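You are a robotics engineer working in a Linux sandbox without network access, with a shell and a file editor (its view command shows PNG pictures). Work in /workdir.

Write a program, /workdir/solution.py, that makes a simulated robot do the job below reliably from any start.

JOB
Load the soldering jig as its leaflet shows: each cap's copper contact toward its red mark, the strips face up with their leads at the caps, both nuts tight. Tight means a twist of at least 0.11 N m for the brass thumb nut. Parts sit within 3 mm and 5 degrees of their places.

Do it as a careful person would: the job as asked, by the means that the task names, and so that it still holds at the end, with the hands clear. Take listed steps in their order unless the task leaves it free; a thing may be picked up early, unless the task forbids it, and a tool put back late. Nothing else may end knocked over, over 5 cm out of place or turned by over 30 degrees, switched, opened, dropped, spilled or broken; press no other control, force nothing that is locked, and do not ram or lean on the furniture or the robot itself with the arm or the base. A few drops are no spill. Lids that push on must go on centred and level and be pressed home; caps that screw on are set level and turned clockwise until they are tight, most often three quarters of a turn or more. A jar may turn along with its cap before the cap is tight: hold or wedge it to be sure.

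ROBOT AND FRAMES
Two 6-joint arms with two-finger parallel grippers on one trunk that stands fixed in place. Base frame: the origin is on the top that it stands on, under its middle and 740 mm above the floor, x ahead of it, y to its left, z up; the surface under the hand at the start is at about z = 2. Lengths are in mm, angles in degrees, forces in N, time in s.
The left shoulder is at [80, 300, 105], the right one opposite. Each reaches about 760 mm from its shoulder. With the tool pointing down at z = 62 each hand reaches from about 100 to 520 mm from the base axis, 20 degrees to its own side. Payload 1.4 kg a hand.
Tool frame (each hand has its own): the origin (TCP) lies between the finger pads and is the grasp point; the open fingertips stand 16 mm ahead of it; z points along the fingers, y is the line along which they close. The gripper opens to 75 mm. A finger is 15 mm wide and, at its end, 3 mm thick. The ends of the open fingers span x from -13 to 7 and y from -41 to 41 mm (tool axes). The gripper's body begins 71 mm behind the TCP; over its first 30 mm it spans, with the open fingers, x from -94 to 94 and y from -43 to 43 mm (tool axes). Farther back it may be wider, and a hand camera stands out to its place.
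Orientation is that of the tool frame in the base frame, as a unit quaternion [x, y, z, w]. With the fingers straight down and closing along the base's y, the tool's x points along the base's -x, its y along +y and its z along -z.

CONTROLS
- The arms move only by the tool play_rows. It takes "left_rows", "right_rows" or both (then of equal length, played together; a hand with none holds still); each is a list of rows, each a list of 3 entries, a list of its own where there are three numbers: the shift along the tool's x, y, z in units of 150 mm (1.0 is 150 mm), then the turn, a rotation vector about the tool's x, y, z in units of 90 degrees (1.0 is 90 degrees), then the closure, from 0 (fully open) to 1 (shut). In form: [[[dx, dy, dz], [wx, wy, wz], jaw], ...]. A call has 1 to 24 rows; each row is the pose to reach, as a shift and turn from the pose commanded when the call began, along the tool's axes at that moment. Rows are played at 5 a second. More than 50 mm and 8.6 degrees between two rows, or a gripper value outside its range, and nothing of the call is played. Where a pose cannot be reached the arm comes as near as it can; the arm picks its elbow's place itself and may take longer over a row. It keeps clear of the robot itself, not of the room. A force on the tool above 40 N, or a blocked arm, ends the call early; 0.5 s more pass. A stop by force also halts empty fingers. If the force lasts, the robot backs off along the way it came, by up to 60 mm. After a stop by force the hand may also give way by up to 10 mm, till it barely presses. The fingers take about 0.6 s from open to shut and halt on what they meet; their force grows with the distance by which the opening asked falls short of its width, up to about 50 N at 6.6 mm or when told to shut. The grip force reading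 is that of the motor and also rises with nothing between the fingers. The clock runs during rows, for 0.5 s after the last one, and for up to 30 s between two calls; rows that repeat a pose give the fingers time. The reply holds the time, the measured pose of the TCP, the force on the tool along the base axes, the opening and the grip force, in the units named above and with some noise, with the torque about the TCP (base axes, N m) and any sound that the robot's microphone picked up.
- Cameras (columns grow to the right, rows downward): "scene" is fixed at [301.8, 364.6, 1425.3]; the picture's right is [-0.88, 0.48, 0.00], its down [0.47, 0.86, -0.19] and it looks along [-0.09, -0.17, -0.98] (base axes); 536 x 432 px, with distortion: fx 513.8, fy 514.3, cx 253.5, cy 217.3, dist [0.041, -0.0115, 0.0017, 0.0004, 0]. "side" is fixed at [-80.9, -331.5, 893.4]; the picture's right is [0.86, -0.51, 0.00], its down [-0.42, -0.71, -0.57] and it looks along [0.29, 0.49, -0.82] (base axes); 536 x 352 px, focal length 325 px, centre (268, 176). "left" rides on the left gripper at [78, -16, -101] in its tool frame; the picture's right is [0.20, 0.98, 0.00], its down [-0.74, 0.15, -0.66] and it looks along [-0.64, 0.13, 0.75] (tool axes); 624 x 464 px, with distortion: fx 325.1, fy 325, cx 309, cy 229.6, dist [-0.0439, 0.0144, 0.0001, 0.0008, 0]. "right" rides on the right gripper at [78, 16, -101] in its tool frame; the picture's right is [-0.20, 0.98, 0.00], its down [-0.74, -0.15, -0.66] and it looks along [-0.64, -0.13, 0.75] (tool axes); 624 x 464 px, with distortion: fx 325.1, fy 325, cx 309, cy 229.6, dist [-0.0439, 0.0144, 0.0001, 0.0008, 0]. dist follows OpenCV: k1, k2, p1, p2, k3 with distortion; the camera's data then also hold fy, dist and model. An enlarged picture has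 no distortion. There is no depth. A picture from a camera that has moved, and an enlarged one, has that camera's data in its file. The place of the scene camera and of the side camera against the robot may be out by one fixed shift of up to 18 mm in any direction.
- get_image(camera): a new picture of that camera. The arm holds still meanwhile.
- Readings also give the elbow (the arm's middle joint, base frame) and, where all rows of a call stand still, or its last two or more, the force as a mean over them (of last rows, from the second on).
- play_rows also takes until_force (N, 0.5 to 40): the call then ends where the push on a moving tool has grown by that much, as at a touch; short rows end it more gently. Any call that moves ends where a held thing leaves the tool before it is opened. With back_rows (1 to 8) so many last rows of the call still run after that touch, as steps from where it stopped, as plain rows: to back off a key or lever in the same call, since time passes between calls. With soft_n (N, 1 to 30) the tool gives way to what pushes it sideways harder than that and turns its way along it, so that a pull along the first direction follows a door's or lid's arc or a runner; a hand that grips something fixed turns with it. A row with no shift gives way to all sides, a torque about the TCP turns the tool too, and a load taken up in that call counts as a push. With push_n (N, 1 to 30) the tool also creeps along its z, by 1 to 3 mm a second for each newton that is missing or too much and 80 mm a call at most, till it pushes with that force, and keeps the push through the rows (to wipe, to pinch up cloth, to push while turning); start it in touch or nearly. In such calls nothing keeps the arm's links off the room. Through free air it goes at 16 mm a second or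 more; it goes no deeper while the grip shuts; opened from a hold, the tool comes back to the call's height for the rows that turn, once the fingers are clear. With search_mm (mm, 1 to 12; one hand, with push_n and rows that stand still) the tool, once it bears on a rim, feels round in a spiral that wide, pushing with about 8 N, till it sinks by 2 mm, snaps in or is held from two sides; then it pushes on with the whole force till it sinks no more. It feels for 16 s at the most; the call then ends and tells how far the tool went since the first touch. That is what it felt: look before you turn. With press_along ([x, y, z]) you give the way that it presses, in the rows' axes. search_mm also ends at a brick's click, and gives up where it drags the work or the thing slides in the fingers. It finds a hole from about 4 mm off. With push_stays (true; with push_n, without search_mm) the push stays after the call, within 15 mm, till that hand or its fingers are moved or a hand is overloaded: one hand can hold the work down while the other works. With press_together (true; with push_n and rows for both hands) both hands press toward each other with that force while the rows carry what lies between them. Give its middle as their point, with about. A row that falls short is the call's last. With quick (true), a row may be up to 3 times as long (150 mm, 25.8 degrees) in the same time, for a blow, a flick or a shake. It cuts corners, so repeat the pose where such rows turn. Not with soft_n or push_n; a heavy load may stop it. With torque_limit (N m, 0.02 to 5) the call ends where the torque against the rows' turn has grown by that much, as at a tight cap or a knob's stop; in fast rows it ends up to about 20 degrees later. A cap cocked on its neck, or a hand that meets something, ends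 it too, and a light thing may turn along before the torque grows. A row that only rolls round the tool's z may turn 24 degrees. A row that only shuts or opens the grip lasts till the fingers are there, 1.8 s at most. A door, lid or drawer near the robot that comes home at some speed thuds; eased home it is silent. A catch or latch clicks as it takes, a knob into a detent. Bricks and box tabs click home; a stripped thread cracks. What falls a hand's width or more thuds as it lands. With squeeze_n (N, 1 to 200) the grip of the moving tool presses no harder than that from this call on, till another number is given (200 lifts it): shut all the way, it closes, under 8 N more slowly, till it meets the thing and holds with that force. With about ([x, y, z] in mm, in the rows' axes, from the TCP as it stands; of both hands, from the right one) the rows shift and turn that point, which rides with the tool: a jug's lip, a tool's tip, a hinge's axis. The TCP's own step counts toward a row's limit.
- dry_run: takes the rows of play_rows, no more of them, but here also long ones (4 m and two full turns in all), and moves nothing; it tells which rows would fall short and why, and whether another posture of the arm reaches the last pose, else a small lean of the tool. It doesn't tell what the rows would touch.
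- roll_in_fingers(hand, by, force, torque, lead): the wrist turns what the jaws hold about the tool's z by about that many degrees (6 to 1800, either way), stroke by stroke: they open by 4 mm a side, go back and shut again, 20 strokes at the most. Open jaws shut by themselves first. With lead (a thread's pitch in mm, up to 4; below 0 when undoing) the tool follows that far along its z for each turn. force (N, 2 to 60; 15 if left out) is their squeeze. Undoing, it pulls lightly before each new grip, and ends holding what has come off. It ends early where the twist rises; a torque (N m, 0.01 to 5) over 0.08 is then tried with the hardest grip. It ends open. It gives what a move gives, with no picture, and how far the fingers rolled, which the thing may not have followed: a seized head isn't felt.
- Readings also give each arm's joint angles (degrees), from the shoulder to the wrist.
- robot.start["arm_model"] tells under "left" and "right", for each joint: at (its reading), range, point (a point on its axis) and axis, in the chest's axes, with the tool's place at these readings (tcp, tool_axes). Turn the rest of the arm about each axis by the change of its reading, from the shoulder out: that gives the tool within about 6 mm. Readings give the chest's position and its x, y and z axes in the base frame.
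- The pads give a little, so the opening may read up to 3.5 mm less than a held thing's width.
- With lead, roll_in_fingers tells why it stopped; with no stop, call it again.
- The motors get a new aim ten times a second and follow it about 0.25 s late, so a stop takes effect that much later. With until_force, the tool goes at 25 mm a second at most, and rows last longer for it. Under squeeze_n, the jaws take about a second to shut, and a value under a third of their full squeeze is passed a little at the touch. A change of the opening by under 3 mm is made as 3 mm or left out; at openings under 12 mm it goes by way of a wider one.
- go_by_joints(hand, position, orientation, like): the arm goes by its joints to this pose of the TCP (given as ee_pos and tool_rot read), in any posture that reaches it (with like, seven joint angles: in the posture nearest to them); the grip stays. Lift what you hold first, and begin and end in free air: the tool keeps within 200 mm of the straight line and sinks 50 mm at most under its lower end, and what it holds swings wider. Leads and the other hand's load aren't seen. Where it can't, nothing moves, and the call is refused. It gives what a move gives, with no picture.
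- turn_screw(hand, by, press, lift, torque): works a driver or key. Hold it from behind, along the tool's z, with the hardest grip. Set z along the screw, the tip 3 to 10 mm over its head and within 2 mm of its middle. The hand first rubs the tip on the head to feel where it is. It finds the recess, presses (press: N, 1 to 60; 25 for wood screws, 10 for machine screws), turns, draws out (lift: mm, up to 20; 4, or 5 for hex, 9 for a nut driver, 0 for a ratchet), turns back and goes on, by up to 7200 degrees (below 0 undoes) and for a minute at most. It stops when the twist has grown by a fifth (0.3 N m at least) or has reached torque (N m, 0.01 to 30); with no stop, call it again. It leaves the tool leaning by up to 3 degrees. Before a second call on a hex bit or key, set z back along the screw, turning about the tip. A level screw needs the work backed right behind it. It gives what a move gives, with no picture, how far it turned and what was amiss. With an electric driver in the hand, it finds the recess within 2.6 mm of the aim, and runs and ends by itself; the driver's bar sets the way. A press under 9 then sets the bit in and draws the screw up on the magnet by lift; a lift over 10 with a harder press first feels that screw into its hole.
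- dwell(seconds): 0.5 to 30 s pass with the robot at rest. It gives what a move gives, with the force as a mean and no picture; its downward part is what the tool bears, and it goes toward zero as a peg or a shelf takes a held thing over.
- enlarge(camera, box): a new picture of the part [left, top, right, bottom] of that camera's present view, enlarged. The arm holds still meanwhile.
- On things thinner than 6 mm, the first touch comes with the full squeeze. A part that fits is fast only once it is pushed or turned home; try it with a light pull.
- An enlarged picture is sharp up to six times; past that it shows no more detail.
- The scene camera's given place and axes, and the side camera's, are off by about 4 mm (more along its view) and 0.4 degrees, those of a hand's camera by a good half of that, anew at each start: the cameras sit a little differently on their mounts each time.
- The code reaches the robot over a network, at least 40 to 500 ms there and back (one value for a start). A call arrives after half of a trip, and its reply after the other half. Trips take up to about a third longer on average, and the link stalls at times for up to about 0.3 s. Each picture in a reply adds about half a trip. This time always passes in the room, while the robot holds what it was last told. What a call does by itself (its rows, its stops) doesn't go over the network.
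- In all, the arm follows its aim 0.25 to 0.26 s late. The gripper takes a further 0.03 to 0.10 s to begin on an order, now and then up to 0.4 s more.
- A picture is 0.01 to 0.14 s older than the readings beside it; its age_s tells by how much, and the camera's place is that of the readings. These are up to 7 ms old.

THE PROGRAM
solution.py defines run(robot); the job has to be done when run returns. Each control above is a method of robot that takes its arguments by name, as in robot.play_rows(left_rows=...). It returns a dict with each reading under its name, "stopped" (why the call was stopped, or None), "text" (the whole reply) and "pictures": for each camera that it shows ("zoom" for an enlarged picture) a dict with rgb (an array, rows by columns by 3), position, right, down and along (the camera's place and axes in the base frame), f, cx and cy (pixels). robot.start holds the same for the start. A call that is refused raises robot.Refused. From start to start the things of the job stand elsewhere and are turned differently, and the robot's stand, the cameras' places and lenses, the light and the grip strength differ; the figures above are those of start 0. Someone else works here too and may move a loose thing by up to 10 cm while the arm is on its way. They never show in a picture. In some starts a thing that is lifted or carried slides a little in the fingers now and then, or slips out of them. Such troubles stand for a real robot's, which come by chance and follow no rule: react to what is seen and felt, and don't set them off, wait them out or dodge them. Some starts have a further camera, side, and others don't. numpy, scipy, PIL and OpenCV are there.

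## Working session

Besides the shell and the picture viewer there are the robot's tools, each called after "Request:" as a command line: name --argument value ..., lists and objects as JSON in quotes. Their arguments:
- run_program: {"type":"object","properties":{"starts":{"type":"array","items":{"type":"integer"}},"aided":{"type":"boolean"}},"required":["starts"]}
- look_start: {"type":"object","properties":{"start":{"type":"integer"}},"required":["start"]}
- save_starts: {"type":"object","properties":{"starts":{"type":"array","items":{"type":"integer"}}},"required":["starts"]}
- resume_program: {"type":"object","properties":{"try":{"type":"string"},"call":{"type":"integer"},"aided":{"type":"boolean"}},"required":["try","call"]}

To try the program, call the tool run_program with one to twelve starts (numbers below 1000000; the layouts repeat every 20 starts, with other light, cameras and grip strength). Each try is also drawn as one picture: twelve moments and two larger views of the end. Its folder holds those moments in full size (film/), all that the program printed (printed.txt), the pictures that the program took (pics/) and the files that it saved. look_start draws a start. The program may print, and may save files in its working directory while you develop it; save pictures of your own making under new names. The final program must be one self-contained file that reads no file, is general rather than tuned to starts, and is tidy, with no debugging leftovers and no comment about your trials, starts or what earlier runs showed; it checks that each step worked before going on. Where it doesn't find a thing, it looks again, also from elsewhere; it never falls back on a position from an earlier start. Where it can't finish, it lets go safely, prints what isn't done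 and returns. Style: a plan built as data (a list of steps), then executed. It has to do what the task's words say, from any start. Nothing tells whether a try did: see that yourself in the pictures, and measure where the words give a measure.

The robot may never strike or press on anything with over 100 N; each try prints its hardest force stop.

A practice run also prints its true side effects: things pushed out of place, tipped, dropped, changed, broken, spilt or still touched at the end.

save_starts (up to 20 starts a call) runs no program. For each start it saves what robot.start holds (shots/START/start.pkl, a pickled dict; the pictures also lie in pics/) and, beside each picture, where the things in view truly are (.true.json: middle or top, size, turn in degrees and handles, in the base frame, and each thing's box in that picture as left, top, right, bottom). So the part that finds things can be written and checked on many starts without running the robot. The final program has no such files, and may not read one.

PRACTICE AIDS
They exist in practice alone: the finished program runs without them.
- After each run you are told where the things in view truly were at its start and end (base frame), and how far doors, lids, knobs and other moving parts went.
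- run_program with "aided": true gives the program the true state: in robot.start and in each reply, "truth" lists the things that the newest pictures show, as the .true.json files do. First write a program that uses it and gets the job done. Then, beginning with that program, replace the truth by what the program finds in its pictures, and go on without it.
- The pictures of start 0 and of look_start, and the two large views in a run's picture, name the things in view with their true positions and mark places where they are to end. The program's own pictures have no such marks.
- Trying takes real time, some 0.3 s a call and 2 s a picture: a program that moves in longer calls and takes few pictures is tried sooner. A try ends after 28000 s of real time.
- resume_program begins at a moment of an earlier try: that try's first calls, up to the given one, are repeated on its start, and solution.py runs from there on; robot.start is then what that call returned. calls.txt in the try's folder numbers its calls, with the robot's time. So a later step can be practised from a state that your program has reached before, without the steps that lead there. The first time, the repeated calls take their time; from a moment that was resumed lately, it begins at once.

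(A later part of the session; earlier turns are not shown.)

Request:
run_program --starts '[0,1,2,3,5,7,8,10,14,16,17,19]' --aided true

```text
start 0: the program ran to its end; ended at 1727 s after 908 calls; force stops 0; side effects: none; picture: runs/028_start0/film.png
truly, at the start (base frame, mm): blue switch cap middle [200.0, 445.0, 8.0], turned -156.0 degrees; short led strip middle [259.0, -114.0, 27.0], turned 180.0 degrees; blue switch cap middle [201.0, 519.0, 8.0], turned 29.0 degrees; short led strip middle [259.0, -145.0, 27.0], turned 180.0 degrees; blue switch cap middle [279.0, 451.0, 8.0], turned 150.0 degrees; short led strip middle [259.0, -176.0, 27.0], turned 180.0 degrees; blue switch cap middle [296.0, 547.0, 8.0], turned 127.0 degrees; short led strip middle [259.0, -207.0, 27.0], turned 180.0 degrees; blue switch cap middle [503.0, 451.0, 8.0], turned 47.0 degrees; short led strip middle [259.0, -238.0, 27.0], turned 180.0 degrees; keeper plate middle [350.0, 346.0, 13.0], turned -3.0 degrees; pressure bar middle [158.0, -35.0, 9.0], turned -88.0 degrees; brass thumb nut middle [367.0, -42.0, 9.0], turned -167.0 degrees; brass thumb nut middle [430.0, -183.0, 9.0], turned 161.0 degrees; scrap tray middle [265.0, -420.0, 16.0], turned -87.0 degrees; jig leaflet middle [546.0, 74.0, 135.0], turned -86.0 degrees
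truly, at the end (base frame, mm): blue switch cap middle [205.0, 88.0, 20.0], turned 180.0 degrees; short led strip middle [296.0, 244.0, 28.0], turned 180.0 degrees; blue switch cap middle [205.0, 36.0, 20.0], turned -180.0 degrees; short led strip middle [296.0, 192.0, 28.0], turned -180.0 degrees; blue switch cap middle [205.0, 140.0, 20.0], turned 180.0 degrees; short led strip middle [297.0, 36.0, 28.0], turned -180.0 degrees; blue switch cap middle [205.0, 192.0, 20.0], turned 180.0 degrees; short led strip middle [296.0, 88.0, 28.0], turned -180.0 degrees; blue switch cap middle [205.0, 244.0, 20.0], turned 180.0 degrees; short led strip middle [297.0, 140.0, 28.0], turned 180.0 degrees; keeper plate middle [198.0, 140.0, 28.0], turned -90.0 degrees; pressure bar middle [260.0, 140.0, 34.0], turned -90.0 degrees; brass thumb nut middle [259.0, 275.0, 47.0], turned 48.0 degrees; brass thumb nut middle [259.0, 5.0, 47.0], turned -61.0 degrees; reflector middle [275.0, -580.0, 144.0], turned -90.0 degrees; lens bezel middle [275.0, -580.0, 142.0], turned -90.0 degrees
Trying again: the left arm stopped: stopped in row 4 (left hand): the held thing left the tool; the commanded pose is now the measured one
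[252  484] TROUBLE keeper plate the left arm stopped: stopped in row 4 (left hand): the held thing left the tool; the commanded pose is now the measured one
Trying again: the jig was not felt where it was seen
[417  725] TROUBLE strip the jig was not felt where it was seen
Trying again: the jig was not felt where it was seen
[472  791] TROUBLE strip the jig was not felt where it was seen
[908 1637] ALL DONE

start 1: the program ran to its end; ended at 1767 s after 857 calls; force stops 0; side effects: none; picture: runs/028_start1/film.png
truly, at the start (base frame, mm): blue switch cap middle [248.0, 337.0, 8.0], turned -152.0 degrees; short led strip middle [309.0, -264.0, 27.0], turned 180.0 degrees; blue switch cap middle [262.0, 408.0, 8.0], turned 165.0 degrees; short led strip middle [309.0, -295.0, 27.0], turned 180.0 degrees; blue switch cap middle [325.0, 324.0, 8.0], turned 164.0 degrees; short led strip middle [309.0, -326.0, 27.0], turned 180.0 degrees; blue switch cap middle [394.0, 413.0, 8.0], turned 33.0 degrees; short led strip middle [309.0, -357.0, 27.0], turned 180.0 degrees; blue switch cap middle [429.0, 287.0, 8.0], turned -92.0 degrees; short led strip middle [309.0, -388.0, 27.0], turned 180.0 degrees; keeper plate middle [365.0, 205.0, 13.0], turned 0.0 degrees; pressure bar middle [374.0, -186.0, 9.0], turned 0.0 degrees; brass thumb nut middle [451.0, -259.0, 9.0], turned -111.0 degrees; brass thumb nut middle [535.0, -280.0, 9.0], turned -147.0 degrees; scrap tray middle [315.0, -570.0, 16.0], turned -87.0 degrees; carton of jig spares middle [580.0, 580.0, 50.0], turned -87.0 degrees
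truly, at the end (base frame, mm): blue switch cap middle [255.0, -10.0, 20.0], turned 180.0 degrees; short led strip middle [347.0, 42.0, 28.0], turned -180.0 degrees; blue switch cap middle [255.0, 94.0, 20.0], turned -180.0 degrees; short led strip middle [347.0, -114.0, 28.0], turned 180.0 degrees; blue switch cap middle [255.0, -62.0, 20.0], turned -180.0 degrees; short led strip middle [346.0, 94.0, 28.0], turned -180.0 degrees; blue switch cap middle [255.0, 42.0, 20.0], turned 180.0 degrees; short led strip middle [347.0, -62.0, 28.0], turned 180.0 degrees; blue switch cap middle [255.0, -114.0, 20.0], turned 180.0 degrees; short led strip middle [347.0, -10.0, 28.0], turned -180.0 degrees; keeper plate middle [249.0, -10.0, 28.0], turned -90.0 degrees; pressure bar middle [310.0, -10.0, 34.0], turned 90.0 degrees; brass thumb nut middle [309.0, -145.0, 47.0], turned -62.0 degrees; brass thumb nut middle [309.0, 125.0, 47.0], turned -164.0 degrees; scrap tray middle [315.0, -570.0, 16.0], turned -87.0 degrees; reflector middle [325.0, -730.0, 144.0], turned -90.0 degrees
[857 1712] Traceback (most recent call last):
  File "solution.py", line 1922, in run
    step(w, *arguments)
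    ~~~~^^^^^^^^^^^^^^^
  File "solution.py", line 1788, in check_all
    raise Trouble(f"a {kind.name} is not seen in its place")
<run_path>.Trouble: a pressure bar is not seen in its place

start 2: the program ran to its end; ended at 1836 s after 833 calls; force stops 0; side effects: none; picture: runs/028_start2/film.png
truly, at the start (base frame, mm): blue switch cap middle [198.0, 478.0, 8.0], turned -90.0 degrees; short led strip middle [309.0, -64.0, 27.0], turned 180.0 degrees; blue switch cap middle [193.0, 611.0, 8.0], turned -39.0 degrees; short led strip middle [309.0, -95.0, 27.0], turned 180.0 degrees; blue switch cap middle [393.0, 508.0, 8.0], turned -172.0 degrees; short led strip middle [309.0, -126.0, 27.0], turned 180.0 degrees; blue switch cap middle [271.0, 588.0, 8.0], turned 13.0 degrees; short led strip middle [309.0, -157.0, 27.0], turned 180.0 degrees; blue switch cap middle [561.0, 498.0, 8.0], turned -151.0 degrees; short led strip middle [309.0, -188.0, 27.0], turned 180.0 degrees; keeper plate middle [384.0, 418.0, 13.0], turned 0.0 degrees; pressure bar middle [291.0, -233.0, 9.0], turned -1.0 degrees; brass thumb nut middle [470.0, -136.0, 9.0], turned 91.0 degrees; brass thumb nut middle [553.0, -162.0, 9.0], turned -32.0 degrees; scrap tray middle [315.0, -370.0, 16.0], turned -87.0 degrees; reflector middle [325.0, -530.0, 144.0], turned -90.0 degrees
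truly, at the end (base frame, mm): blue switch cap middle [255.0, 190.0, 20.0], turned -180.0 degrees; short led strip middle [346.0, 294.0, 28.0], turned 180.0 degrees; blue switch cap middle [255.0, 242.0, 20.0], turned 180.0 degrees; short led strip middle [346.0, 242.0, 28.0], turned 180.0 degrees; blue switch cap middle [255.0, 138.0, 20.0], turned 180.0 degrees; short led strip middle [347.0, 190.0, 28.0], turned 180.0 degrees; blue switch cap middle [255.0, 86.0, 20.0], turned 180.0 degrees; short led strip middle [347.0, 86.0, 28.0], turned -180.0 degrees; blue switch cap middle [255.0, 294.0, 20.0], turned 180.0 degrees; short led strip middle [346.0, 138.0, 28.0], turned -180.0 degrees; keeper plate middle [248.0, 189.0, 28.0], turned -90.0 degrees; pressure bar middle [310.0, 190.0, 34.0], turned 90.0 degrees; brass thumb nut middle [309.0, 325.0, 47.0], turned -166.0 degrees; brass thumb nut middle [309.0, 55.0, 47.0], turned -63.0 degrees; reflector middle [325.0, -530.0, 144.0], turned -90.0 degrees; lens bezel middle [325.0, -530.0, 142.0], turned -90.0 degrees
[833 1704] ALL DONE

start 3: the program ran to its end; ended at 1965 s after 970 calls; force stops 0; side effects: none; picture: runs/028_start3/film.png
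truly, at the start (base frame, mm): blue switch cap middle [240.0, 440.0, 8.0], turned -150.0 degrees; short led strip middle [309.0, -114.0, 27.0], turned 180.0 degrees; blue switch cap middle [278.0, 514.0, 8.0], turned 16.0 degrees; short led strip middle [309.0, -145.0, 27.0], turned 180.0 degrees; blue switch cap middle [322.0, 444.0, 8.0], turned 162.0 degrees; short led strip middle [309.0, -176.0, 27.0], turned 180.0 degrees; blue switch cap middle [503.0, 479.0, 8.0], turned -12.0 degrees; short led strip middle [309.0, -207.0, 27.0], turned 180.0 degrees; blue switch cap middle [422.0, 484.0, 8.0], turned 124.0 degrees; short led strip middle [309.0, -238.0, 27.0], turned 180.0 degrees; keeper plate middle [367.0, 345.0, 13.0], turned -7.0 degrees; pressure bar middle [363.0, -52.0, 9.0], turned 0.0 degrees; brass thumb nut middle [434.0, -156.0, 9.0], turned 177.0 degrees; brass thumb nut middle [545.0, -273.0, 9.0], turned -76.0 degrees; scrap tray middle [315.0, -420.0, 16.0], turned -87.0 degrees; reflector middle [325.0, -580.0, 144.0], turned -90.0 degrees
truly, at the end (base frame, mm): blue switch cap middle [255.0, 88.0, 20.0], turned 180.0 degrees; short led strip middle [347.0, 244.0, 28.0], turned -180.0 degrees; blue switch cap middle [255.0, 36.0, 20.0], turned -180.0 degrees; short led strip middle [347.0, 192.0, 28.0], turned 180.0 degrees; blue switch cap middle [255.0, 140.0, 20.0], turned 180.0 degrees; short led strip middle [347.0, 36.0, 28.0], turned 180.0 degrees; blue switch cap middle [255.0, 244.0, 20.0], turned -180.0 degrees; short led strip middle [346.0, 140.0, 28.0], turned 180.0 degrees; blue switch cap middle [255.0, 192.0, 20.0], turned 180.0 degrees; short led strip middle [346.0, 88.0, 28.0], turned 180.0 degrees; keeper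 plate middle [249.0, 140.0, 28.0], turned -90.0 degrees; pressure bar middle [310.0, 140.0, 34.0], turned -90.0 degrees; brass thumb nut middle [309.0, 275.0, 47.0], turned 62.0 degrees; brass thumb nut middle [309.0, 5.0, 47.0], turned -153.0 degrees; reflector middle [325.0, -580.0, 144.0], turned -90.0 degrees; lens bezel middle [325.0, -580.0, 142.0], turned -90.0 degrees
[850 1977] TROUBLE nut a nut does not come down on the bar
Trying again: a nut does not come down on the bar
[970 2205] ALL DONE

start 5: the program ran to its end; ended at 1677 s after 808 calls; force stops 0; side effects: none; picture: runs/028_start5/film.png
truly, at the start (base frame, mm): blue switch cap middle [236.0, 286.0, 8.0], turned 116.0 degrees; short led strip middle [310.0, -264.0, 27.0], turned 180.0 degrees; blue switch cap middle [192.0, 379.0, 8.0], turned -113.0 degrees; short led strip middle [310.0, -295.0, 27.0], turned 180.0 degrees; blue switch cap middle [363.0, 301.0, 8.0], turned 178.0 degrees; short led strip middle [310.0, -326.0, 27.0], turned 180.0 degrees; blue switch cap middle [277.0, 392.0, 8.0], turned 67.0 degrees; short led strip middle [310.0, -357.0, 27.0], turned 180.0 degrees; blue switch cap middle [449.0, 329.0, 8.0], turned -77.0 degrees; short led strip middle [310.0, -388.0, 27.0], turned 180.0 degrees; keeper plate middle [365.0, 205.0, 13.0], turned 0.0 degrees; pressure bar middle [346.0, -202.0, 9.0], turned 8.0 degrees; brass thumb nut middle [498.0, -279.0, 9.0], turned 81.0 degrees; brass thumb nut middle [599.0, -342.0, 9.0], turned 120.0 degrees; scrap tray middle [315.0, -570.0, 16.0], turned -87.0 degrees; carton of jig spares middle [580.0, 580.0, 50.0], turned -87.0 degrees
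truly, at the end (base frame, mm): blue switch cap middle [255.0, 42.0, 20.0], turned 180.0 degrees; short led strip middle [347.0, 42.0, 28.0], turned -180.0 degrees; blue switch cap middle [255.0, -10.0, 20.0], turned -180.0 degrees; short led strip middle [347.0, -10.0, 28.0], turned -180.0 degrees; blue switch cap middle [255.0, -114.0, 20.0], turned -180.0 degrees; short led strip middle [347.0, 94.0, 28.0], turned -180.0 degrees; blue switch cap middle [255.0, 94.0, 20.0], turned 180.0 degrees; short led strip middle [347.0, -62.0, 28.0], turned 180.0 degrees; blue switch cap middle [255.0, -62.0, 20.0], turned -180.0 degrees; short led strip middle [347.0, -114.0, 28.0], turned 180.0 degrees; keeper plate middle [248.0, -11.0, 28.0], turned -90.0 degrees; pressure bar middle [310.0, -10.0, 34.0], turned 90.0 degrees; brass thumb nut middle [309.0, 125.0, 47.0], turned 32.0 degrees; brass thumb nut middle [309.0, -145.0, 47.0], turned 156.0 degrees; scrap tray middle [315.0, -570.0, 16.0], turned -87.0 degrees; reflector middle [325.0, -730.0, 144.0], turned -90.0 degrees
[808 1624] ALL DONE

start 7: the program ran to its end; ended at 1890 s after 911 calls; force stops 0; side effects: none; picture: runs/028_start7/film.png
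truly, at the start (base frame, mm): blue switch cap middle [251.0, 300.0, 8.0], turned -176.0 degrees; short led strip middle [309.0, -264.0, 27.0], turned 180.0 degrees; blue switch cap middle [202.0, 372.0, 8.0], turned -77.0 degrees; short led strip middle [309.0, -295.0, 27.0], turned 180.0 degrees; blue switch cap middle [317.0, 316.0, 8.0], turned 180.0 degrees; short led strip middle [309.0, -326.0, 27.0], turned 180.0 degrees; blue switch cap middle [324.0, 400.0, 8.0], turned -89.0 degrees; short led strip middle [309.0, -357.0, 27.0], turned 180.0 degrees; blue switch cap middle [396.0, 316.0, 8.0], turned -40.0 degrees; short led strip middle [309.0, -388.0, 27.0], turned 180.0 degrees; keeper plate middle [359.0, 202.0, 13.0], turned 1.0 degrees; pressure bar middle [361.0, -186.0, 9.0], turned -2.0 degrees; brass thumb nut middle [560.0, -246.0, 9.0], turned 58.0 degrees; brass thumb nut middle [576.0, -361.0, 9.0], turned -82.0 degrees; scrap tray middle [315.0, -570.0, 16.0], turned -87.0 degrees; carton of jig spares middle [580.0, 580.0, 50.0], turned -87.0 degrees
truly, at the end (base frame, mm): blue switch cap middle [255.0, -10.0, 20.0], turned -180.0 degrees; short led strip middle [347.0, 94.0, 28.0], turned 180.0 degrees; blue switch cap middle [255.0, 94.0, 20.0], turned 180.0 degrees; short led strip middle [346.0, -62.0, 28.0], turned 180.0 degrees; blue switch cap middle [255.0, -62.0, 20.0], turned 180.0 degrees; short led strip middle [347.0, 42.0, 28.0], turned 180.0 degrees; blue switch cap middle [255.0, 42.0, 20.0], turned 180.0 degrees; short led strip middle [346.0, -10.0, 28.0], turned 180.0 degrees; blue switch cap middle [255.0, -114.0, 20.0], turned 180.0 degrees; short led strip middle [347.0, -114.0, 28.0], turned 180.0 degrees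; keeper plate middle [249.0, -10.0, 28.0], turned -90.0 degrees; pressure bar middle [310.0, -11.0, 34.0], turned 90.0 degrees; brass thumb nut middle [309.0, -145.0, 47.0], turned -145.0 degrees; brass thumb nut middle [309.0, 125.0, 47.0], turned 1.0 degrees; scrap tray middle [315.0, -570.0, 16.0], turned -87.0 degrees; lens bezel middle [325.0, -730.0, 142.0], turned -90.0 degrees
[911 1786] ALL DONE

start 8: the program ran to its end; ended at 1806 s after 875 calls; force stops 0; side effects: none; picture: runs/028_start8/film.png
truly, at the start (base frame, mm): blue switch cap middle [190.0, 440.0, 8.0], turned -150.0 degrees; short led strip middle [259.0, -114.0, 27.0], turned 180.0 degrees; blue switch cap middle [236.0, 514.0, 8.0], turned 150.0 degrees; short led strip middle [259.0, -145.0, 27.0], turned 180.0 degrees; blue switch cap middle [270.0, 438.0, 8.0], turned 170.0 degrees; short led strip middle [259.0, -176.0, 27.0], turned 180.0 degrees; blue switch cap middle [371.0, 442.0, 8.0], turned -75.0 degrees; short led strip middle [259.0, -207.0, 27.0], turned 180.0 degrees; blue switch cap middle [526.0, 436.0, 8.0], turned -106.0 degrees; short led strip middle [259.0, -238.0, 27.0], turned 180.0 degrees; keeper plate middle [310.0, 353.0, 13.0], turned -3.0 degrees; pressure bar middle [315.0, -58.0, 9.0], turned 0.0 degrees; brass thumb nut middle [409.0, -123.0, 9.0], turned -120.0 degrees; brass thumb nut middle [591.0, -219.0, 9.0], turned 164.0 degrees; scrap tray middle [265.0, -420.0, 16.0], turned -87.0 degrees; jig leaflet middle [579.0, 128.0, 135.0], turned -89.0 degrees
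truly, at the end (base frame, mm): blue switch cap middle [205.0, 36.0, 20.0], turned -180.0 degrees; short led strip middle [297.0, 244.0, 28.0], turned -180.0 degrees; blue switch cap middle [205.0, 192.0, 20.0], turned -180.0 degrees; short led strip middle [296.0, 192.0, 28.0], turned 180.0 degrees; blue switch cap middle [205.0, 140.0, 20.0], turned -180.0 degrees; short led strip middle [297.0, 140.0, 28.0], turned -180.0 degrees; blue switch cap middle [205.0, 88.0, 20.0], turned 180.0 degrees; short led strip middle [296.0, 36.0, 28.0], turned 180.0 degrees; blue switch cap middle [205.0, 244.0, 20.0], turned -180.0 degrees; short led strip middle [296.0, 88.0, 28.0], turned 180.0 degrees; keeper plate middle [199.0, 140.0, 28.0], turned -90.0 degrees; pressure bar middle [260.0, 140.0, 34.0], turned -90.0 degrees; brass thumb nut middle [259.0, 275.0, 47.0], turned 7.0 degrees; brass thumb nut middle [259.0, 5.0, 47.0], turned -49.0 degrees; reflector middle [275.0, -580.0, 144.0], turned -90.0 degrees; lens bezel middle [275.0, -580.0, 142.0], turned -90.0 degrees
[875 1725] Traceback (most recent call last):
  File "solution.py", line 1922, in run
    step(w, *arguments)
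    ~~~~^^^^^^^^^^^^^^^
  File "solution.py", line 1788, in check_all
    raise Trouble(f"a {kind.name} is not seen in its place")
<run_path>.Trouble: a pressure bar is not seen in its place

start 10: the program ran to its end; ended at 1692 s after 829 calls; force stops 0; side effects: none; picture: runs/028_start10/film.png
truly, at the start (base frame, mm): blue switch cap middle [240.0, 390.0, 8.0], turned -150.0 degrees; short led strip middle [309.0, -164.0, 27.0], turned 180.0 degrees; blue switch cap middle [238.0, 503.0, 8.0], turned 99.0 degrees; short led strip middle [309.0, -195.0, 27.0], turned 180.0 degrees; blue switch cap middle [305.0, 385.0, 8.0], turned 179.0 degrees; short led strip middle [309.0, -226.0, 27.0], turned 180.0 degrees; blue switch cap middle [324.0, 451.0, 8.0], turned -124.0 degrees; short led strip middle [309.0, -257.0, 27.0], turned 180.0 degrees; blue switch cap middle [512.0, 395.0, 8.0], turned -62.0 degrees; short led strip middle [309.0, -288.0, 27.0], turned 180.0 degrees; keeper plate middle [371.0, 300.0, 13.0], turned 1.0 degrees; pressure bar middle [470.0, 59.0, 9.0], turned 88.0 degrees; brass thumb nut middle [456.0, -178.0, 9.0], turned -73.0 degrees; brass thumb nut middle [522.0, -197.0, 9.0], turned -69.0 degrees; scrap tray middle [315.0, -470.0, 16.0], turned -87.0 degrees; jig leaflet middle [634.0, 90.0, 135.0], turned -90.0 degrees
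truly, at the end (base frame, mm): blue switch cap middle [255.0, 90.0, 20.0], turned 179.0 degrees; short led strip middle [347.0, 194.0, 28.0], turned 180.0 degrees; blue switch cap middle [255.0, 194.0, 20.0], turned -180.0 degrees; short led strip middle [346.0, 38.0, 28.0], turned -180.0 degrees; blue switch cap middle [255.0, -14.0, 20.0], turned 180.0 degrees; short led strip middle [346.0, 142.0, 28.0], turned 180.0 degrees; blue switch cap middle [255.0, 38.0, 20.0], turned 180.0 degrees; short led strip middle [347.0, -14.0, 28.0], turned -180.0 degrees; blue switch cap middle [255.0, 142.0, 20.0], turned -180.0 degrees; short led strip middle [347.0, 90.0, 28.0], turned -180.0 degrees; keeper plate middle [248.0, 91.0, 28.0], turned -90.0 degrees; pressure bar middle [310.0, 89.0, 34.0], turned 90.0 degrees; brass thumb nut middle [309.0, 225.0, 47.0], turned -173.0 degrees; brass thumb nut middle [309.0, -45.0, 47.0], turned 59.0 degrees; scrap tray middle [315.0, -470.0, 16.0], turned -87.0 degrees; reflector middle [325.0, -630.0, 144.0], turned -90.0 degrees
[829 1604] ALL DONE

start 14: the program ran to its end; ended at 1943 s after 907 calls; force stops 0; side effects: none; picture: runs/028_start14/film.png
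truly, at the start (base frame, mm): blue switch cap middle [398.0, 327.0, 8.0], turned 65.0 degrees; short led strip middle [309.0, -214.0, 27.0], turned 180.0 degrees; blue switch cap middle [226.0, 352.0, 8.0], turned 16.0 degrees; short led strip middle [309.0, -245.0, 27.0], turned 180.0 degrees; blue switch cap middle [299.0, 351.0, 8.0], turned 147.0 degrees; short led strip middle [309.0, -276.0, 27.0], turned 180.0 degrees; blue switch cap middle [303.0, 442.0, 8.0], turned 13.0 degrees; short led strip middle [309.0, -307.0, 27.0], turned 180.0 degrees; blue switch cap middle [557.0, 353.0, 8.0], turned 54.0 degrees; short led strip middle [309.0, -338.0, 27.0], turned 180.0 degrees; keeper plate middle [361.0, 240.0, 13.0], turned 4.0 degrees; pressure bar middle [313.0, -390.0, 9.0], turned 17.0 degrees; brass thumb nut middle [464.0, -207.0, 9.0], turned -74.0 degrees; brass thumb nut middle [577.0, -212.0, 9.0], turned 138.0 degrees; scrap tray middle [315.0, -520.0, 16.0], turned -87.0 degrees; jig leaflet middle [630.0, 56.0, 135.0], turned -89.0 degrees
truly, at the end (base frame, mm): blue switch cap middle [255.0, 92.0, 20.0], turned 180.0 degrees; short led strip middle [346.0, 144.0, 28.0], turned 180.0 degrees; blue switch cap middle [255.0, -12.0, 20.0], turned 179.0 degrees; short led strip middle [347.0, -64.0, 28.0], turned 180.0 degrees; blue switch cap middle [255.0, 40.0, 20.0], turned 180.0 degrees; short led strip middle [346.0, 92.0, 28.0], turned -180.0 degrees; blue switch cap middle [255.0, -64.0, 20.0], turned -180.0 degrees; short led strip middle [346.0, -12.0, 28.0], turned 180.0 degrees; blue switch cap middle [255.0, 144.0, 20.0], turned -180.0 degrees; short led strip middle [346.0, 41.0, 29.0], turned -179.0 degrees; keeper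 plate middle [248.0, 40.0, 28.0], turned -90.0 degrees; pressure bar middle [309.0, 39.0, 34.0], turned 90.0 degrees; brass thumb nut middle [309.0, 175.0, 48.0], turned -103.0 degrees; brass thumb nut middle [309.0, -95.0, 47.0], turned -71.0 degrees; scrap tray middle [315.0, -520.0, 16.0], turned -87.0 degrees
Trying again: a pose is out of the right arm's reach
[503  923] TROUBLE pressure bar a pose is out of the right arm's reach
[907 1865] ALL DONE

start 16: the program ran to its end; ended at 1891 s after 982 calls; force stops 0; side effects: none; picture: runs/028_start16/film.png
truly, at the start (base frame, mm): blue switch cap middle [249.0, 392.0, 8.0], turned -147.0 degrees; short led strip middle [309.0, -164.0, 27.0], turned 180.0 degrees; blue switch cap middle [230.0, 513.0, 8.0], turned 7.0 degrees; short led strip middle [309.0, -195.0, 27.0], turned 180.0 degrees; blue switch cap middle [323.0, 400.0, 8.0], turned 168.0 degrees; short led strip middle [309.0, -226.0, 27.0], turned 180.0 degrees; blue switch cap middle [422.0, 477.0, 8.0], turned -145.0 degrees; short led strip middle [309.0, -257.0, 27.0], turned 180.0 degrees; blue switch cap middle [466.0, 388.0, 8.0], turned 128.0 degrees; short led strip middle [309.0, -288.0, 27.0], turned 180.0 degrees; keeper plate middle [365.0, 305.0, 13.0], turned 0.0 degrees; pressure bar middle [363.0, -117.0, 9.0], turned -5.0 degrees; brass thumb nut middle [502.0, -200.0, 9.0], turned -45.0 degrees; brass thumb nut middle [569.0, -212.0, 9.0], turned 41.0 degrees; scrap tray middle [315.0, -470.0, 16.0], turned -87.0 degrees; jig leaflet middle [631.0, 84.0, 135.0], turned -92.0 degrees
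truly, at the end (base frame, mm): blue switch cap middle [255.0, 90.0, 20.0], turned 163.0 degrees; short led strip middle [346.0, 142.0, 28.0], turned -180.0 degrees; blue switch cap middle [255.0, -14.0, 20.0], turned 179.0 degrees; short led strip middle [346.0, 38.0, 28.0], turned -180.0 degrees; blue switch cap middle [255.0, 142.0, 20.0], turned -180.0 degrees; short led strip middle [347.0, 194.0, 28.0], turned 180.0 degrees; blue switch cap middle [255.0, 38.0, 20.0], turned 180.0 degrees; short led strip middle [347.0, 90.0, 28.0], turned -180.0 degrees; blue switch cap middle [255.0, 194.0, 20.0], turned 179.0 degrees; short led strip middle [347.0, -14.0, 28.0], turned 180.0 degrees; keeper plate middle [248.0, 90.0, 28.0], turned -90.0 degrees; pressure bar middle [310.0, 90.0, 34.0], turned 90.0 degrees; brass thumb nut middle [309.0, 225.0, 47.0], turned -162.0 degrees; brass thumb nut middle [309.0, -45.0, 47.0], turned -49.0 degrees; scrap tray middle [315.0, -470.0, 16.0], turned -87.0 degrees; lens bezel middle [325.0, -630.0, 142.0], turned -90.0 degrees
Trying again: the jig was not felt where it was seen
[373  681] TROUBLE strip the jig was not felt where it was seen
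Trying again: the left arm stopped: out of reach
[426  750] TROUBLE strip the left arm stopped: out of reach
Trying again: the nut is not where it was
[631 1042] TROUBLE nut the nut is not where it was
[982 1782] Traceback (most recent call last):
  File "solution.py", line 1922, in run
    step(w, *arguments)
    ~~~~^^^^^^^^^^^^^^^
  File "solution.py", line 1788, in check_all
    raise Trouble(f"a {kind.name} is not seen in its place")
<run_path>.Trouble: a cap is not seen in its place

start 17: the program ran to its end; ended at 2121 s after 1039 calls; force stops 0; side effects: none; picture: runs/028_start17/film.png
truly, at the start (base frame, mm): blue switch cap middle [251.0, 391.0, 8.0], turned -156.0 degrees; short led strip middle [309.0, -164.0, 27.0], turned 180.0 degrees; blue switch cap middle [244.0, 461.0, 8.0], turned 140.0 degrees; short led strip middle [309.0, -195.0, 27.0], turned 180.0 degrees; blue switch cap middle [321.0, 412.0, 8.0], turned 174.0 degrees; short led strip middle [309.0, -226.0, 27.0], turned 180.0 degrees; blue switch cap middle [480.0, 436.0, 8.0], turned 75.0 degrees; short led strip middle [309.0, -257.0, 27.0], turned 180.0 degrees; blue switch cap middle [401.0, 382.0, 8.0], turned 123.0 degrees; short led strip middle [309.0, -288.0, 27.0], turned 180.0 degrees; keeper plate middle [286.0, 283.0, 13.0], turned 3.0 degrees; pressure bar middle [502.0, -45.0, 9.0], turned -89.0 degrees; brass thumb nut middle [378.0, -124.0, 9.0], turned 99.0 degrees; brass thumb nut middle [481.0, -234.0, 9.0], turned -79.0 degrees; scrap tray middle [315.0, -470.0, 16.0], turned -87.0 degrees; jig leaflet middle [626.0, 98.0, 135.0], turned -89.0 degrees
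truly, at the end (base frame, mm): blue switch cap middle [255.0, -14.0, 20.0], turned 180.0 degrees; short led strip middle [346.0, 142.0, 28.0], turned 180.0 degrees; blue switch cap middle [255.0, 90.0, 20.0], turned 179.0 degrees; short led strip middle [347.0, 38.0, 28.0], turned -180.0 degrees; blue switch cap middle [255.0, 38.0, 20.0], turned -180.0 degrees; short led strip middle [346.0, 194.0, 28.0], turned 180.0 degrees; blue switch cap middle [255.0, 194.0, 20.0], turned 180.0 degrees; short led strip middle [347.0, -14.0, 28.0], turned -180.0 degrees; blue switch cap middle [255.0, 142.0, 20.0], turned -180.0 degrees; short led strip middle [346.0, 90.0, 28.0], turned -180.0 degrees; keeper plate middle [248.0, 89.0, 28.0], turned -90.0 degrees; pressure bar middle [310.0, 90.0, 34.0], turned 90.0 degrees; brass thumb nut middle [309.0, -45.0, 47.0], turned 111.0 degrees; brass thumb nut middle [309.0, 225.0, 47.0], turned 34.0 degrees; scrap tray middle [315.0, -470.0, 16.0], turned -87.0 degrees; reflector middle [325.0, -630.0, 144.0], turned -90.0 degrees
[1039 1880] Traceback (most recent call last):
  File "solution.py", line 1922, in run
    step(w, *arguments)
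    ~~~~^^^^^^^^^^^^^^^
  File "solution.py", line 1788, in check_all
    raise Trouble(f"a {kind.name} is not seen in its place")
<run_path>.Trouble: a cap is not seen in its place

start 19: the program ran to its end; ended at 2112 s after 862 calls; force stops 0; side effects: none; picture: runs/028_start19/film.png
truly, at the start (base frame, mm): blue switch cap middle [240.0, 340.0, 8.0], turned -150.0 degrees; short led strip middle [310.0, -214.0, 27.0], turned 180.0 degrees; short led strip middle [310.0, -245.0, 27.0], turned 180.0 degrees; blue switch cap middle [320.0, 365.0, 8.0], turned -170.0 degrees; short led strip middle [310.0, -276.0, 27.0], turned 180.0 degrees; blue switch cap middle [400.0, 358.0, 8.0], turned -78.0 degrees; short led strip middle [310.0, -307.0, 27.0], turned 180.0 degrees; blue switch cap middle [495.0, 346.0, 8.0], turned -9.0 degrees; short led strip middle [310.0, -338.0, 27.0], turned 180.0 degrees; keeper plate middle [311.0, 248.0, 13.0], turned 180.0 degrees; pressure bar middle [365.0, -158.0, 9.0], turned 0.0 degrees; brass thumb nut middle [438.0, -250.0, 9.0], turned 121.0 degrees; brass thumb nut middle [505.0, -252.0, 9.0], turned -139.0 degrees; scrap tray middle [315.0, -520.0, 16.0], turned -87.0 degrees; jig leaflet middle [634.0, 40.0, 135.0], turned -90.0 degrees; carton of jig spares middle [580.0, 630.0, 50.0], turned -87.0 degrees
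truly, at the end (base frame, mm): blue switch cap middle [255.0, -64.0, 20.0], turned 180.0 degrees; short led strip middle [346.0, 144.0, 28.0], turned -180.0 degrees; blue switch cap middle [255.0, 144.0, 20.0], turned 179.0 degrees; short led strip middle [346.0, 42.0, 29.0], turned -178.0 degrees; blue switch cap middle [255.0, -12.0, 20.0], turned 178.0 degrees; short led strip middle [346.0, 92.0, 28.0], turned -180.0 degrees; blue switch cap middle [255.0, 40.0, 20.0], turned -180.0 degrees; short led strip middle [346.0, -12.0, 28.0], turned 180.0 degrees; blue switch cap middle [255.0, 92.0, 20.0], turned 180.0 degrees; short led strip middle [347.0, -64.0, 28.0], turned 180.0 degrees; keeper plate middle [248.0, 39.0, 28.0], turned -90.0 degrees; pressure bar middle [309.0, 39.0, 34.0], turned 90.0 degrees; brass thumb nut middle [309.0, 175.0, 48.0], turned 161.0 degrees; brass thumb nut middle [309.0, -95.0, 47.0], turned 65.0 degrees; scrap tray middle [315.0, -520.0, 16.0], turned -87.0 degrees
Trying again: the cap is not where it was
[118  329] TROUBLE cap the cap is not where it was
[862 1974] Traceback (most recent call last):
  File "solution.py", line 1922, in run
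    step(w, *arguments)
    ~~~~^^^^^^^^^^^^^^^
  File "solution.py", line 1788, in check_all
    raise Trouble(f"a {kind.name} is not seen in its place")
<run_path>.Trouble: a strip is not seen in its place
```

```bash
cd /workdir/runs; for s in 14 19; do echo "=== $s"; grep -E "inspected|TROUBLE|# |^.{0,14}move|entered|rim " 028_start$s/notes.txt | cut -c1-230 | awk '/lay the strips/{p=1} p'; done
```

```text
=== 14
[296  600] # lay the strips in their slots
[312  617] move strip None right 6.33 [  67.57 -254.     24.08] 10.4 [0. 0.]
[333  648] move strip 0 left 0.0 [105. -26.  27.] 10.4 [0. 0.]
[355  679]     rim [-0.13 -0.91  1.81] [ 0.01  0.19 -0.03] [-1.56  0.93  5.37]
[358  691]     entered [0. 1. 0.] 14 [ 0.41  1.48 -1.54] [0.56 0.   0.09] [-0.35  0.14  3.73] [([346.0, 144.0, 28.0], 180.0, 0, [25.0, 31.0])]
[360  694] move strip 1 right 2.12 [  67.81 -316.2    23.83] 10.4 [-0.26  0.  ]
[386  729]     rim [-0.02  0.38  2.07] [ 0.44 -0.06 -0.02] [ 1.04  1.61 10.37]
[390  746]     entered [-0. -1. -0.] 14 [ 0.5  -1.61 -1.63] [-0.34  0.12  0.04] [-2.16 -2.91  2.51] [([346.0, 92.0, 28.0], -180.0, 0, [25.0, 31.0])]
[392  747] move strip 2 right 1.3 [  67.82 -378.26   23.95] 10.4 [0. 0.]
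[412  778]     rim [0.11 0.18 2.73] [-0.08  0.01 -0.04] [2.92 2.39 5.64]
[416  794]     entered [-0. -1. -0.] 14 [ 0.8  -1.19 -1.61] [-0.33 -0.01 -0.05] [2.58 3.42 6.38] [([346.0, 40.0, 28.0], -180.0, 0, [25.0, 31.0])]
[418  796] move strip 3 right 0.0 [  67.81 -347.31   23.83] 10.4 [0. 0.]
[436  821]     rim [0.18 0.05 2.13] [0.01 0.16 0.11] [3.37 2.21 8.72]
[441  840]     entered [-0. -1. -0.] 14 [ 1.32 -1.51 -2.02] [-0.21 -0.12 -0.01] [-3.27 -2.87  0.16] [([347.0, -12.0, 28.0], -180.0, 0, [25.0, 31.0])]
[443  842] move strip 4 right 0.0 [  67.6  -285.06   24.03] 10.4 [0. 0.]
[463  868]     rim [-1.21 -0.41  2.08] [-0.03  0.14 -0.16] [2.94 1.52 9.29]
[468  885]     entered [-0. -1. -0.] 14 [ 1.23 -1.25 -2.05] [-0.44 -0.02 -0.05] [-4.03 -2.69  1.13] [([347.0, -64.0, 28.0], -180.0, 0, [25.0, 31.0])]
[473  891]   inspected strip 0 [-0.18  0.31] [-0.26  0.04  0.01] -0.16 0.96
[474  892]   inspected strip 1 [-0.18  0.18] [-0.37  0.14  0.01] -0.02 0.97
[475  893]   inspected strip 2 [-0.08  0.13] [-0.49  0.38  0.  ] -0.08 0.96
[476  894]   inspected strip 3 [-0.08  0.22] [0.14 0.25 0.01] 0.04 0.94
[477  894]   inspected strip 4 [0.08 0.3 ] [0.33 0.16 0.01] 0.07 0.94
[477  894] # lay the pressure bar on its studs
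[488  902] move pressure bar 0 right 2.24 [  72.62 -426.22    1.27] 14 [0. 0.]
[503  923] TROUBLE pressure bar a pose is out of the right arm's reach
[527  955] move pressure bar 0 right 2.16 [  89.39 -420.32    1.37] 14 [0. 0.]
[565 1015]   inspected pressure bar 0 [-0.25  0.03] [0.67 0.84 0.  ] -0.04 0.63
[565 1015] # put the nuts on the studs
[575 1025] move nut None right 8.62 [ 209.23 -247.06    1.97] 25.4 [0. 0.]
[598 1073] move nut 0 left 1.08 [112. -26.  14.] 25.4 [0. 0.]
[634 1128] move nut None right 11.91 [ 322.64 -252.02    1.98] 25.4 [0.5 0. ]
[659 1164] move nut 1 right 0.4 [ 180. -195.    2.] 25.4 [0. 0.]
[692 1208]   inspected nut 1 [-0.01  0.36] [-0.36  0.11  0.  ] 0.0 0.71
[693 1209]   inspected nut 0 [-0.39  0.23] [-0.27 -0.04  0.  ] -0.0 0.88
[693 1209] # run the left nut down close to the bar
[752 1384] # run the right nut down onto the bar
[819 1628] # run the left nut down and tighten it
[852 1755] # tighten the right nut
[872 1810] # try the left nut again
[891 1852] # draw the hands back and check the loaded jig
[894 1856]   inspected cap 0 [-0.17  0.26] [ 0.07 -0.61  0.  ] -0.16 0.78
[895 1857]   inspected cap 1 [-0.22  0.17] [-0.61 -0.12 -0.  ] -0.96 0.83
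[896 1857]   inspected cap 2 [-0.26  0.17] [-0.63 -0.22 -0.  ] -0.76 0.82
[897 1858]   inspected cap 3 [-0.27  0.34] [-0.57 -0.36  0.  ] -0.58 0.87
[898 1859]   inspected cap 4 [-0.29  0.34] [ 0.   -0.48  0.  ] 0.16 0.88
[899 1859]   inspected keeper plate 0 [-0.24 -0.04] [ 0.63 -0.54 -0.  ] 0.03 0.96
[900 1860]   inspected strip 0 [-0.14  0.3 ] [-0.32 -0.01  0.01] -0.13 0.96
[901 1861]   inspected strip 1 [-0.17  0.18] [-0.36  0.1   0.01] -0.02 0.98
[902 1861]   inspected strip 2 [-0.09  0.04] [-0.42  0.95  0.  ] 0.9 0.96
[903 1862]   inspected strip 3 [-0.12  0.11] [-0.23  0.16  0.01] -0.14 0.96
[904 1863]   inspected strip 4 [0.06 0.27] [ 0.32 -0.25  0.01] -0.01 0.94
[905 1863]   inspected pressure bar 0 [-0.25 -0.05] [ 0.4  -0.16  0.  ] 0.03 0.7
[906 1864]   inspected nut 1 [-0.02  0.37] [-0.38 -0.53  0.  ] -0.0 0.62
[907 1865]   inspected nut 0 [-0.42  0.22] [-0.35 -0.04  0.  ] -0.0 0.98
=== 19
[304  635] # lay the strips in their slots
[320  653] move strip None right 6.66 [  67.67 -253.97   23.92] 10.4 [0. 0.]
[340  687] move strip 0 left 0.0 [105. -26.  27.] 10.4 [0. 0.]
[362  721]     rim [-0.82  0.46  2.09] [ 0.23  0.07 -0.12] [ 1.28 -0.39  5.13]
[365  733]     entered [-0.  1.  0.] 14 [ 1.1   2.08 -1.58] [ 0.33 -0.13 -0.12] [-2.8   1.17  3.31] [([346.0, 144.0, 28.0], -180.0, 0, [25.0, 31.0])]
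[367  735] move strip 1 right 2.12 [  67.58 -316.02   23.89] 10.4 [-0.26  0.  ]
[395  782]     rim [0.91 1.16 1.7 ] [ 0.67 -0.38 -0.11] [ 2.01  3.03 10.39]
[400  802]     entered [ 0. -1. -0.] 14 [ 0.16 -0.82 -1.77] [-0.14  0.1   0.22] [-2.24 -2.85  2.57] [([346.0, 92.0, 28.0], -180.0, 0, [25.0, 31.0])]
[402  804] move strip 2 right 1.82 [  67.67 -284.9    24.21] 10.4 [0. 0.]
[422  836]     rim [-0.18  0.07  2.46] [0.23 0.07 0.02] [3.94 3.39 7.18]
[427  858]     entered [ 0. -1. -0.] 14 [ 2.02 -0.88 -2.07] [ 0.01 -0.35  0.03] [0.11 0.5  4.6 ] [([347.0, 40.0, 28.0], -180.0, 0, [25.0, 31.0])]
[429  860] move strip 3 right 0.0 [  67.54 -346.97   23.9 ] 10.4 [0. 0.]
[450  893]     rim [0.18 1.18 1.2 ] [-0.07  0.1  -0.04] [1.51 1.12 7.96]
[454  909]     entered [ 0. -1. -0.] 14 [ 0.78 -0.65 -1.18] [-0.21 -0.24  0.19] [3.2  1.98 5.85] [([347.0, -12.0, 28.0], -180.0, 0, [25.0, 31.0])]
[456  911] move strip 4 right 0.0 [  67.62 -377.75   24.13] 10.4 [0. 0.]
[475  942]     rim [-0.3  -0.1   1.44] [-0.06  0.18 -0.13] [1.34 0.94 7.14]
[480  962]     entered [ 0. -1. -0.] 14 [ 1.74 -1.08 -1.81] [-0.1   0.09 -0.02] [0.2  0.37 2.14] [([347.0, -64.0, 28.0], -180.0, 1, [25.0, 31.0])]
[485  969]   inspected strip 0 [ 0.03 -0.17] [-0.1  -0.21  0.02] 0.07 0.99
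[486  970]   inspected strip 1 [-0.05 -0.06] [-0.43  0.4   0.02] 0.09 1.0
[487  971]   inspected strip 2 [-0.08 -0.  ] [0.28 0.44 0.02] 0.09 1.0
[488  972]   inspected strip 3 [-0.04 -0.  ] [0.27 0.5  0.02] 0.05 1.0
[489  973]   inspected strip 4 [ 0.03 -0.06] [0.24 0.51 0.02] 0.03 1.0
[489  973] # lay the pressure bar on its studs
[500  984] move pressure bar 0 right 2.34 [ 110.1  -198.2     1.78] 14 [-0.26  0.  ]
[540 1061]   inspected pressure bar 0 [ 0.02 -0.04] [ 0.34 -0.17 -0.  ] -0.03 0.92
[540 1061] # put the nuts on the studs
[550 1074] move nut None right 8.6 [ 182.36 -289.94    1.98] 25.4 [0. 0.]
[575 1125] move nut 0 left 1.08 [112. -26.  14.] 25.4 [0. 0.]
[610 1181] move nut 1 right 0.43 [ 249.9  -291.87    1.97] 25.4 [0. 0.]
[649 1251]   inspected nut 1 [-0.05 -0.11] [-0.43 -0.04  0.  ] -0.0 0.9
[650 1252]   inspected nut 0 [ 0.06 -0.32] [-0.56 -0.22  0.  ] -0.0 0.88
[650 1252] # run the left nut down close to the bar
[709 1457] # run the right nut down onto the bar
[777 1709] # run the left nut down and tighten it
[811 1841] # tighten the right nut
[830 1907] # try the left nut again
[849 1960] # draw the hands back and check the loaded jig
[852 1965]   inspected cap 0 [-0.09 -0.14] [ 0.08 -0.13  0.  ] 0.13 0.95
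[853 1965]   inspected cap 3 [-0.09 -0.26] [-0.52 -0.19  0.  ] 0.09 0.94
[854 1966]   inspected cap 1 [-0.13 -0.13] [-0.32  0.28  0.  ] -1.14 0.91
[855 1967]   inspected cap 2 [-0.12 -0.09] [-0.63  0.27  0.  ] 0.12 0.83
[856 1968]   inspected cap 4 [-0.08 -0.3 ] [-0.06 -0.34  0.  ] -1.23 0.89
[857 1969]   inspected keeper plate 0 [-0.02 -0.07] [ 0.16 -0.3   0.01] -0.05 1.0
[858 1970]   inspected strip 0 [ 0.05 -0.23] [-0.21 -0.21  0.02] 0.02 1.0
[859 1971]   inspected strip 1 [-0.03 -0.17] [-0.45  0.44  0.02] 0.07 1.0
[860 1972]   inspected strip 2 [-0.1  -0.05] [0.14 2.47 0.02] 2.13 0.99
[861 1973]   inspected strip 3 [-0.06 -0.04] [-0.26  0.36  0.02] -0.02 1.0
[862 1974]   inspected strip 4 [ 0.02 -0.09] [0.23 0.46 0.02] 0.01 1.0
```

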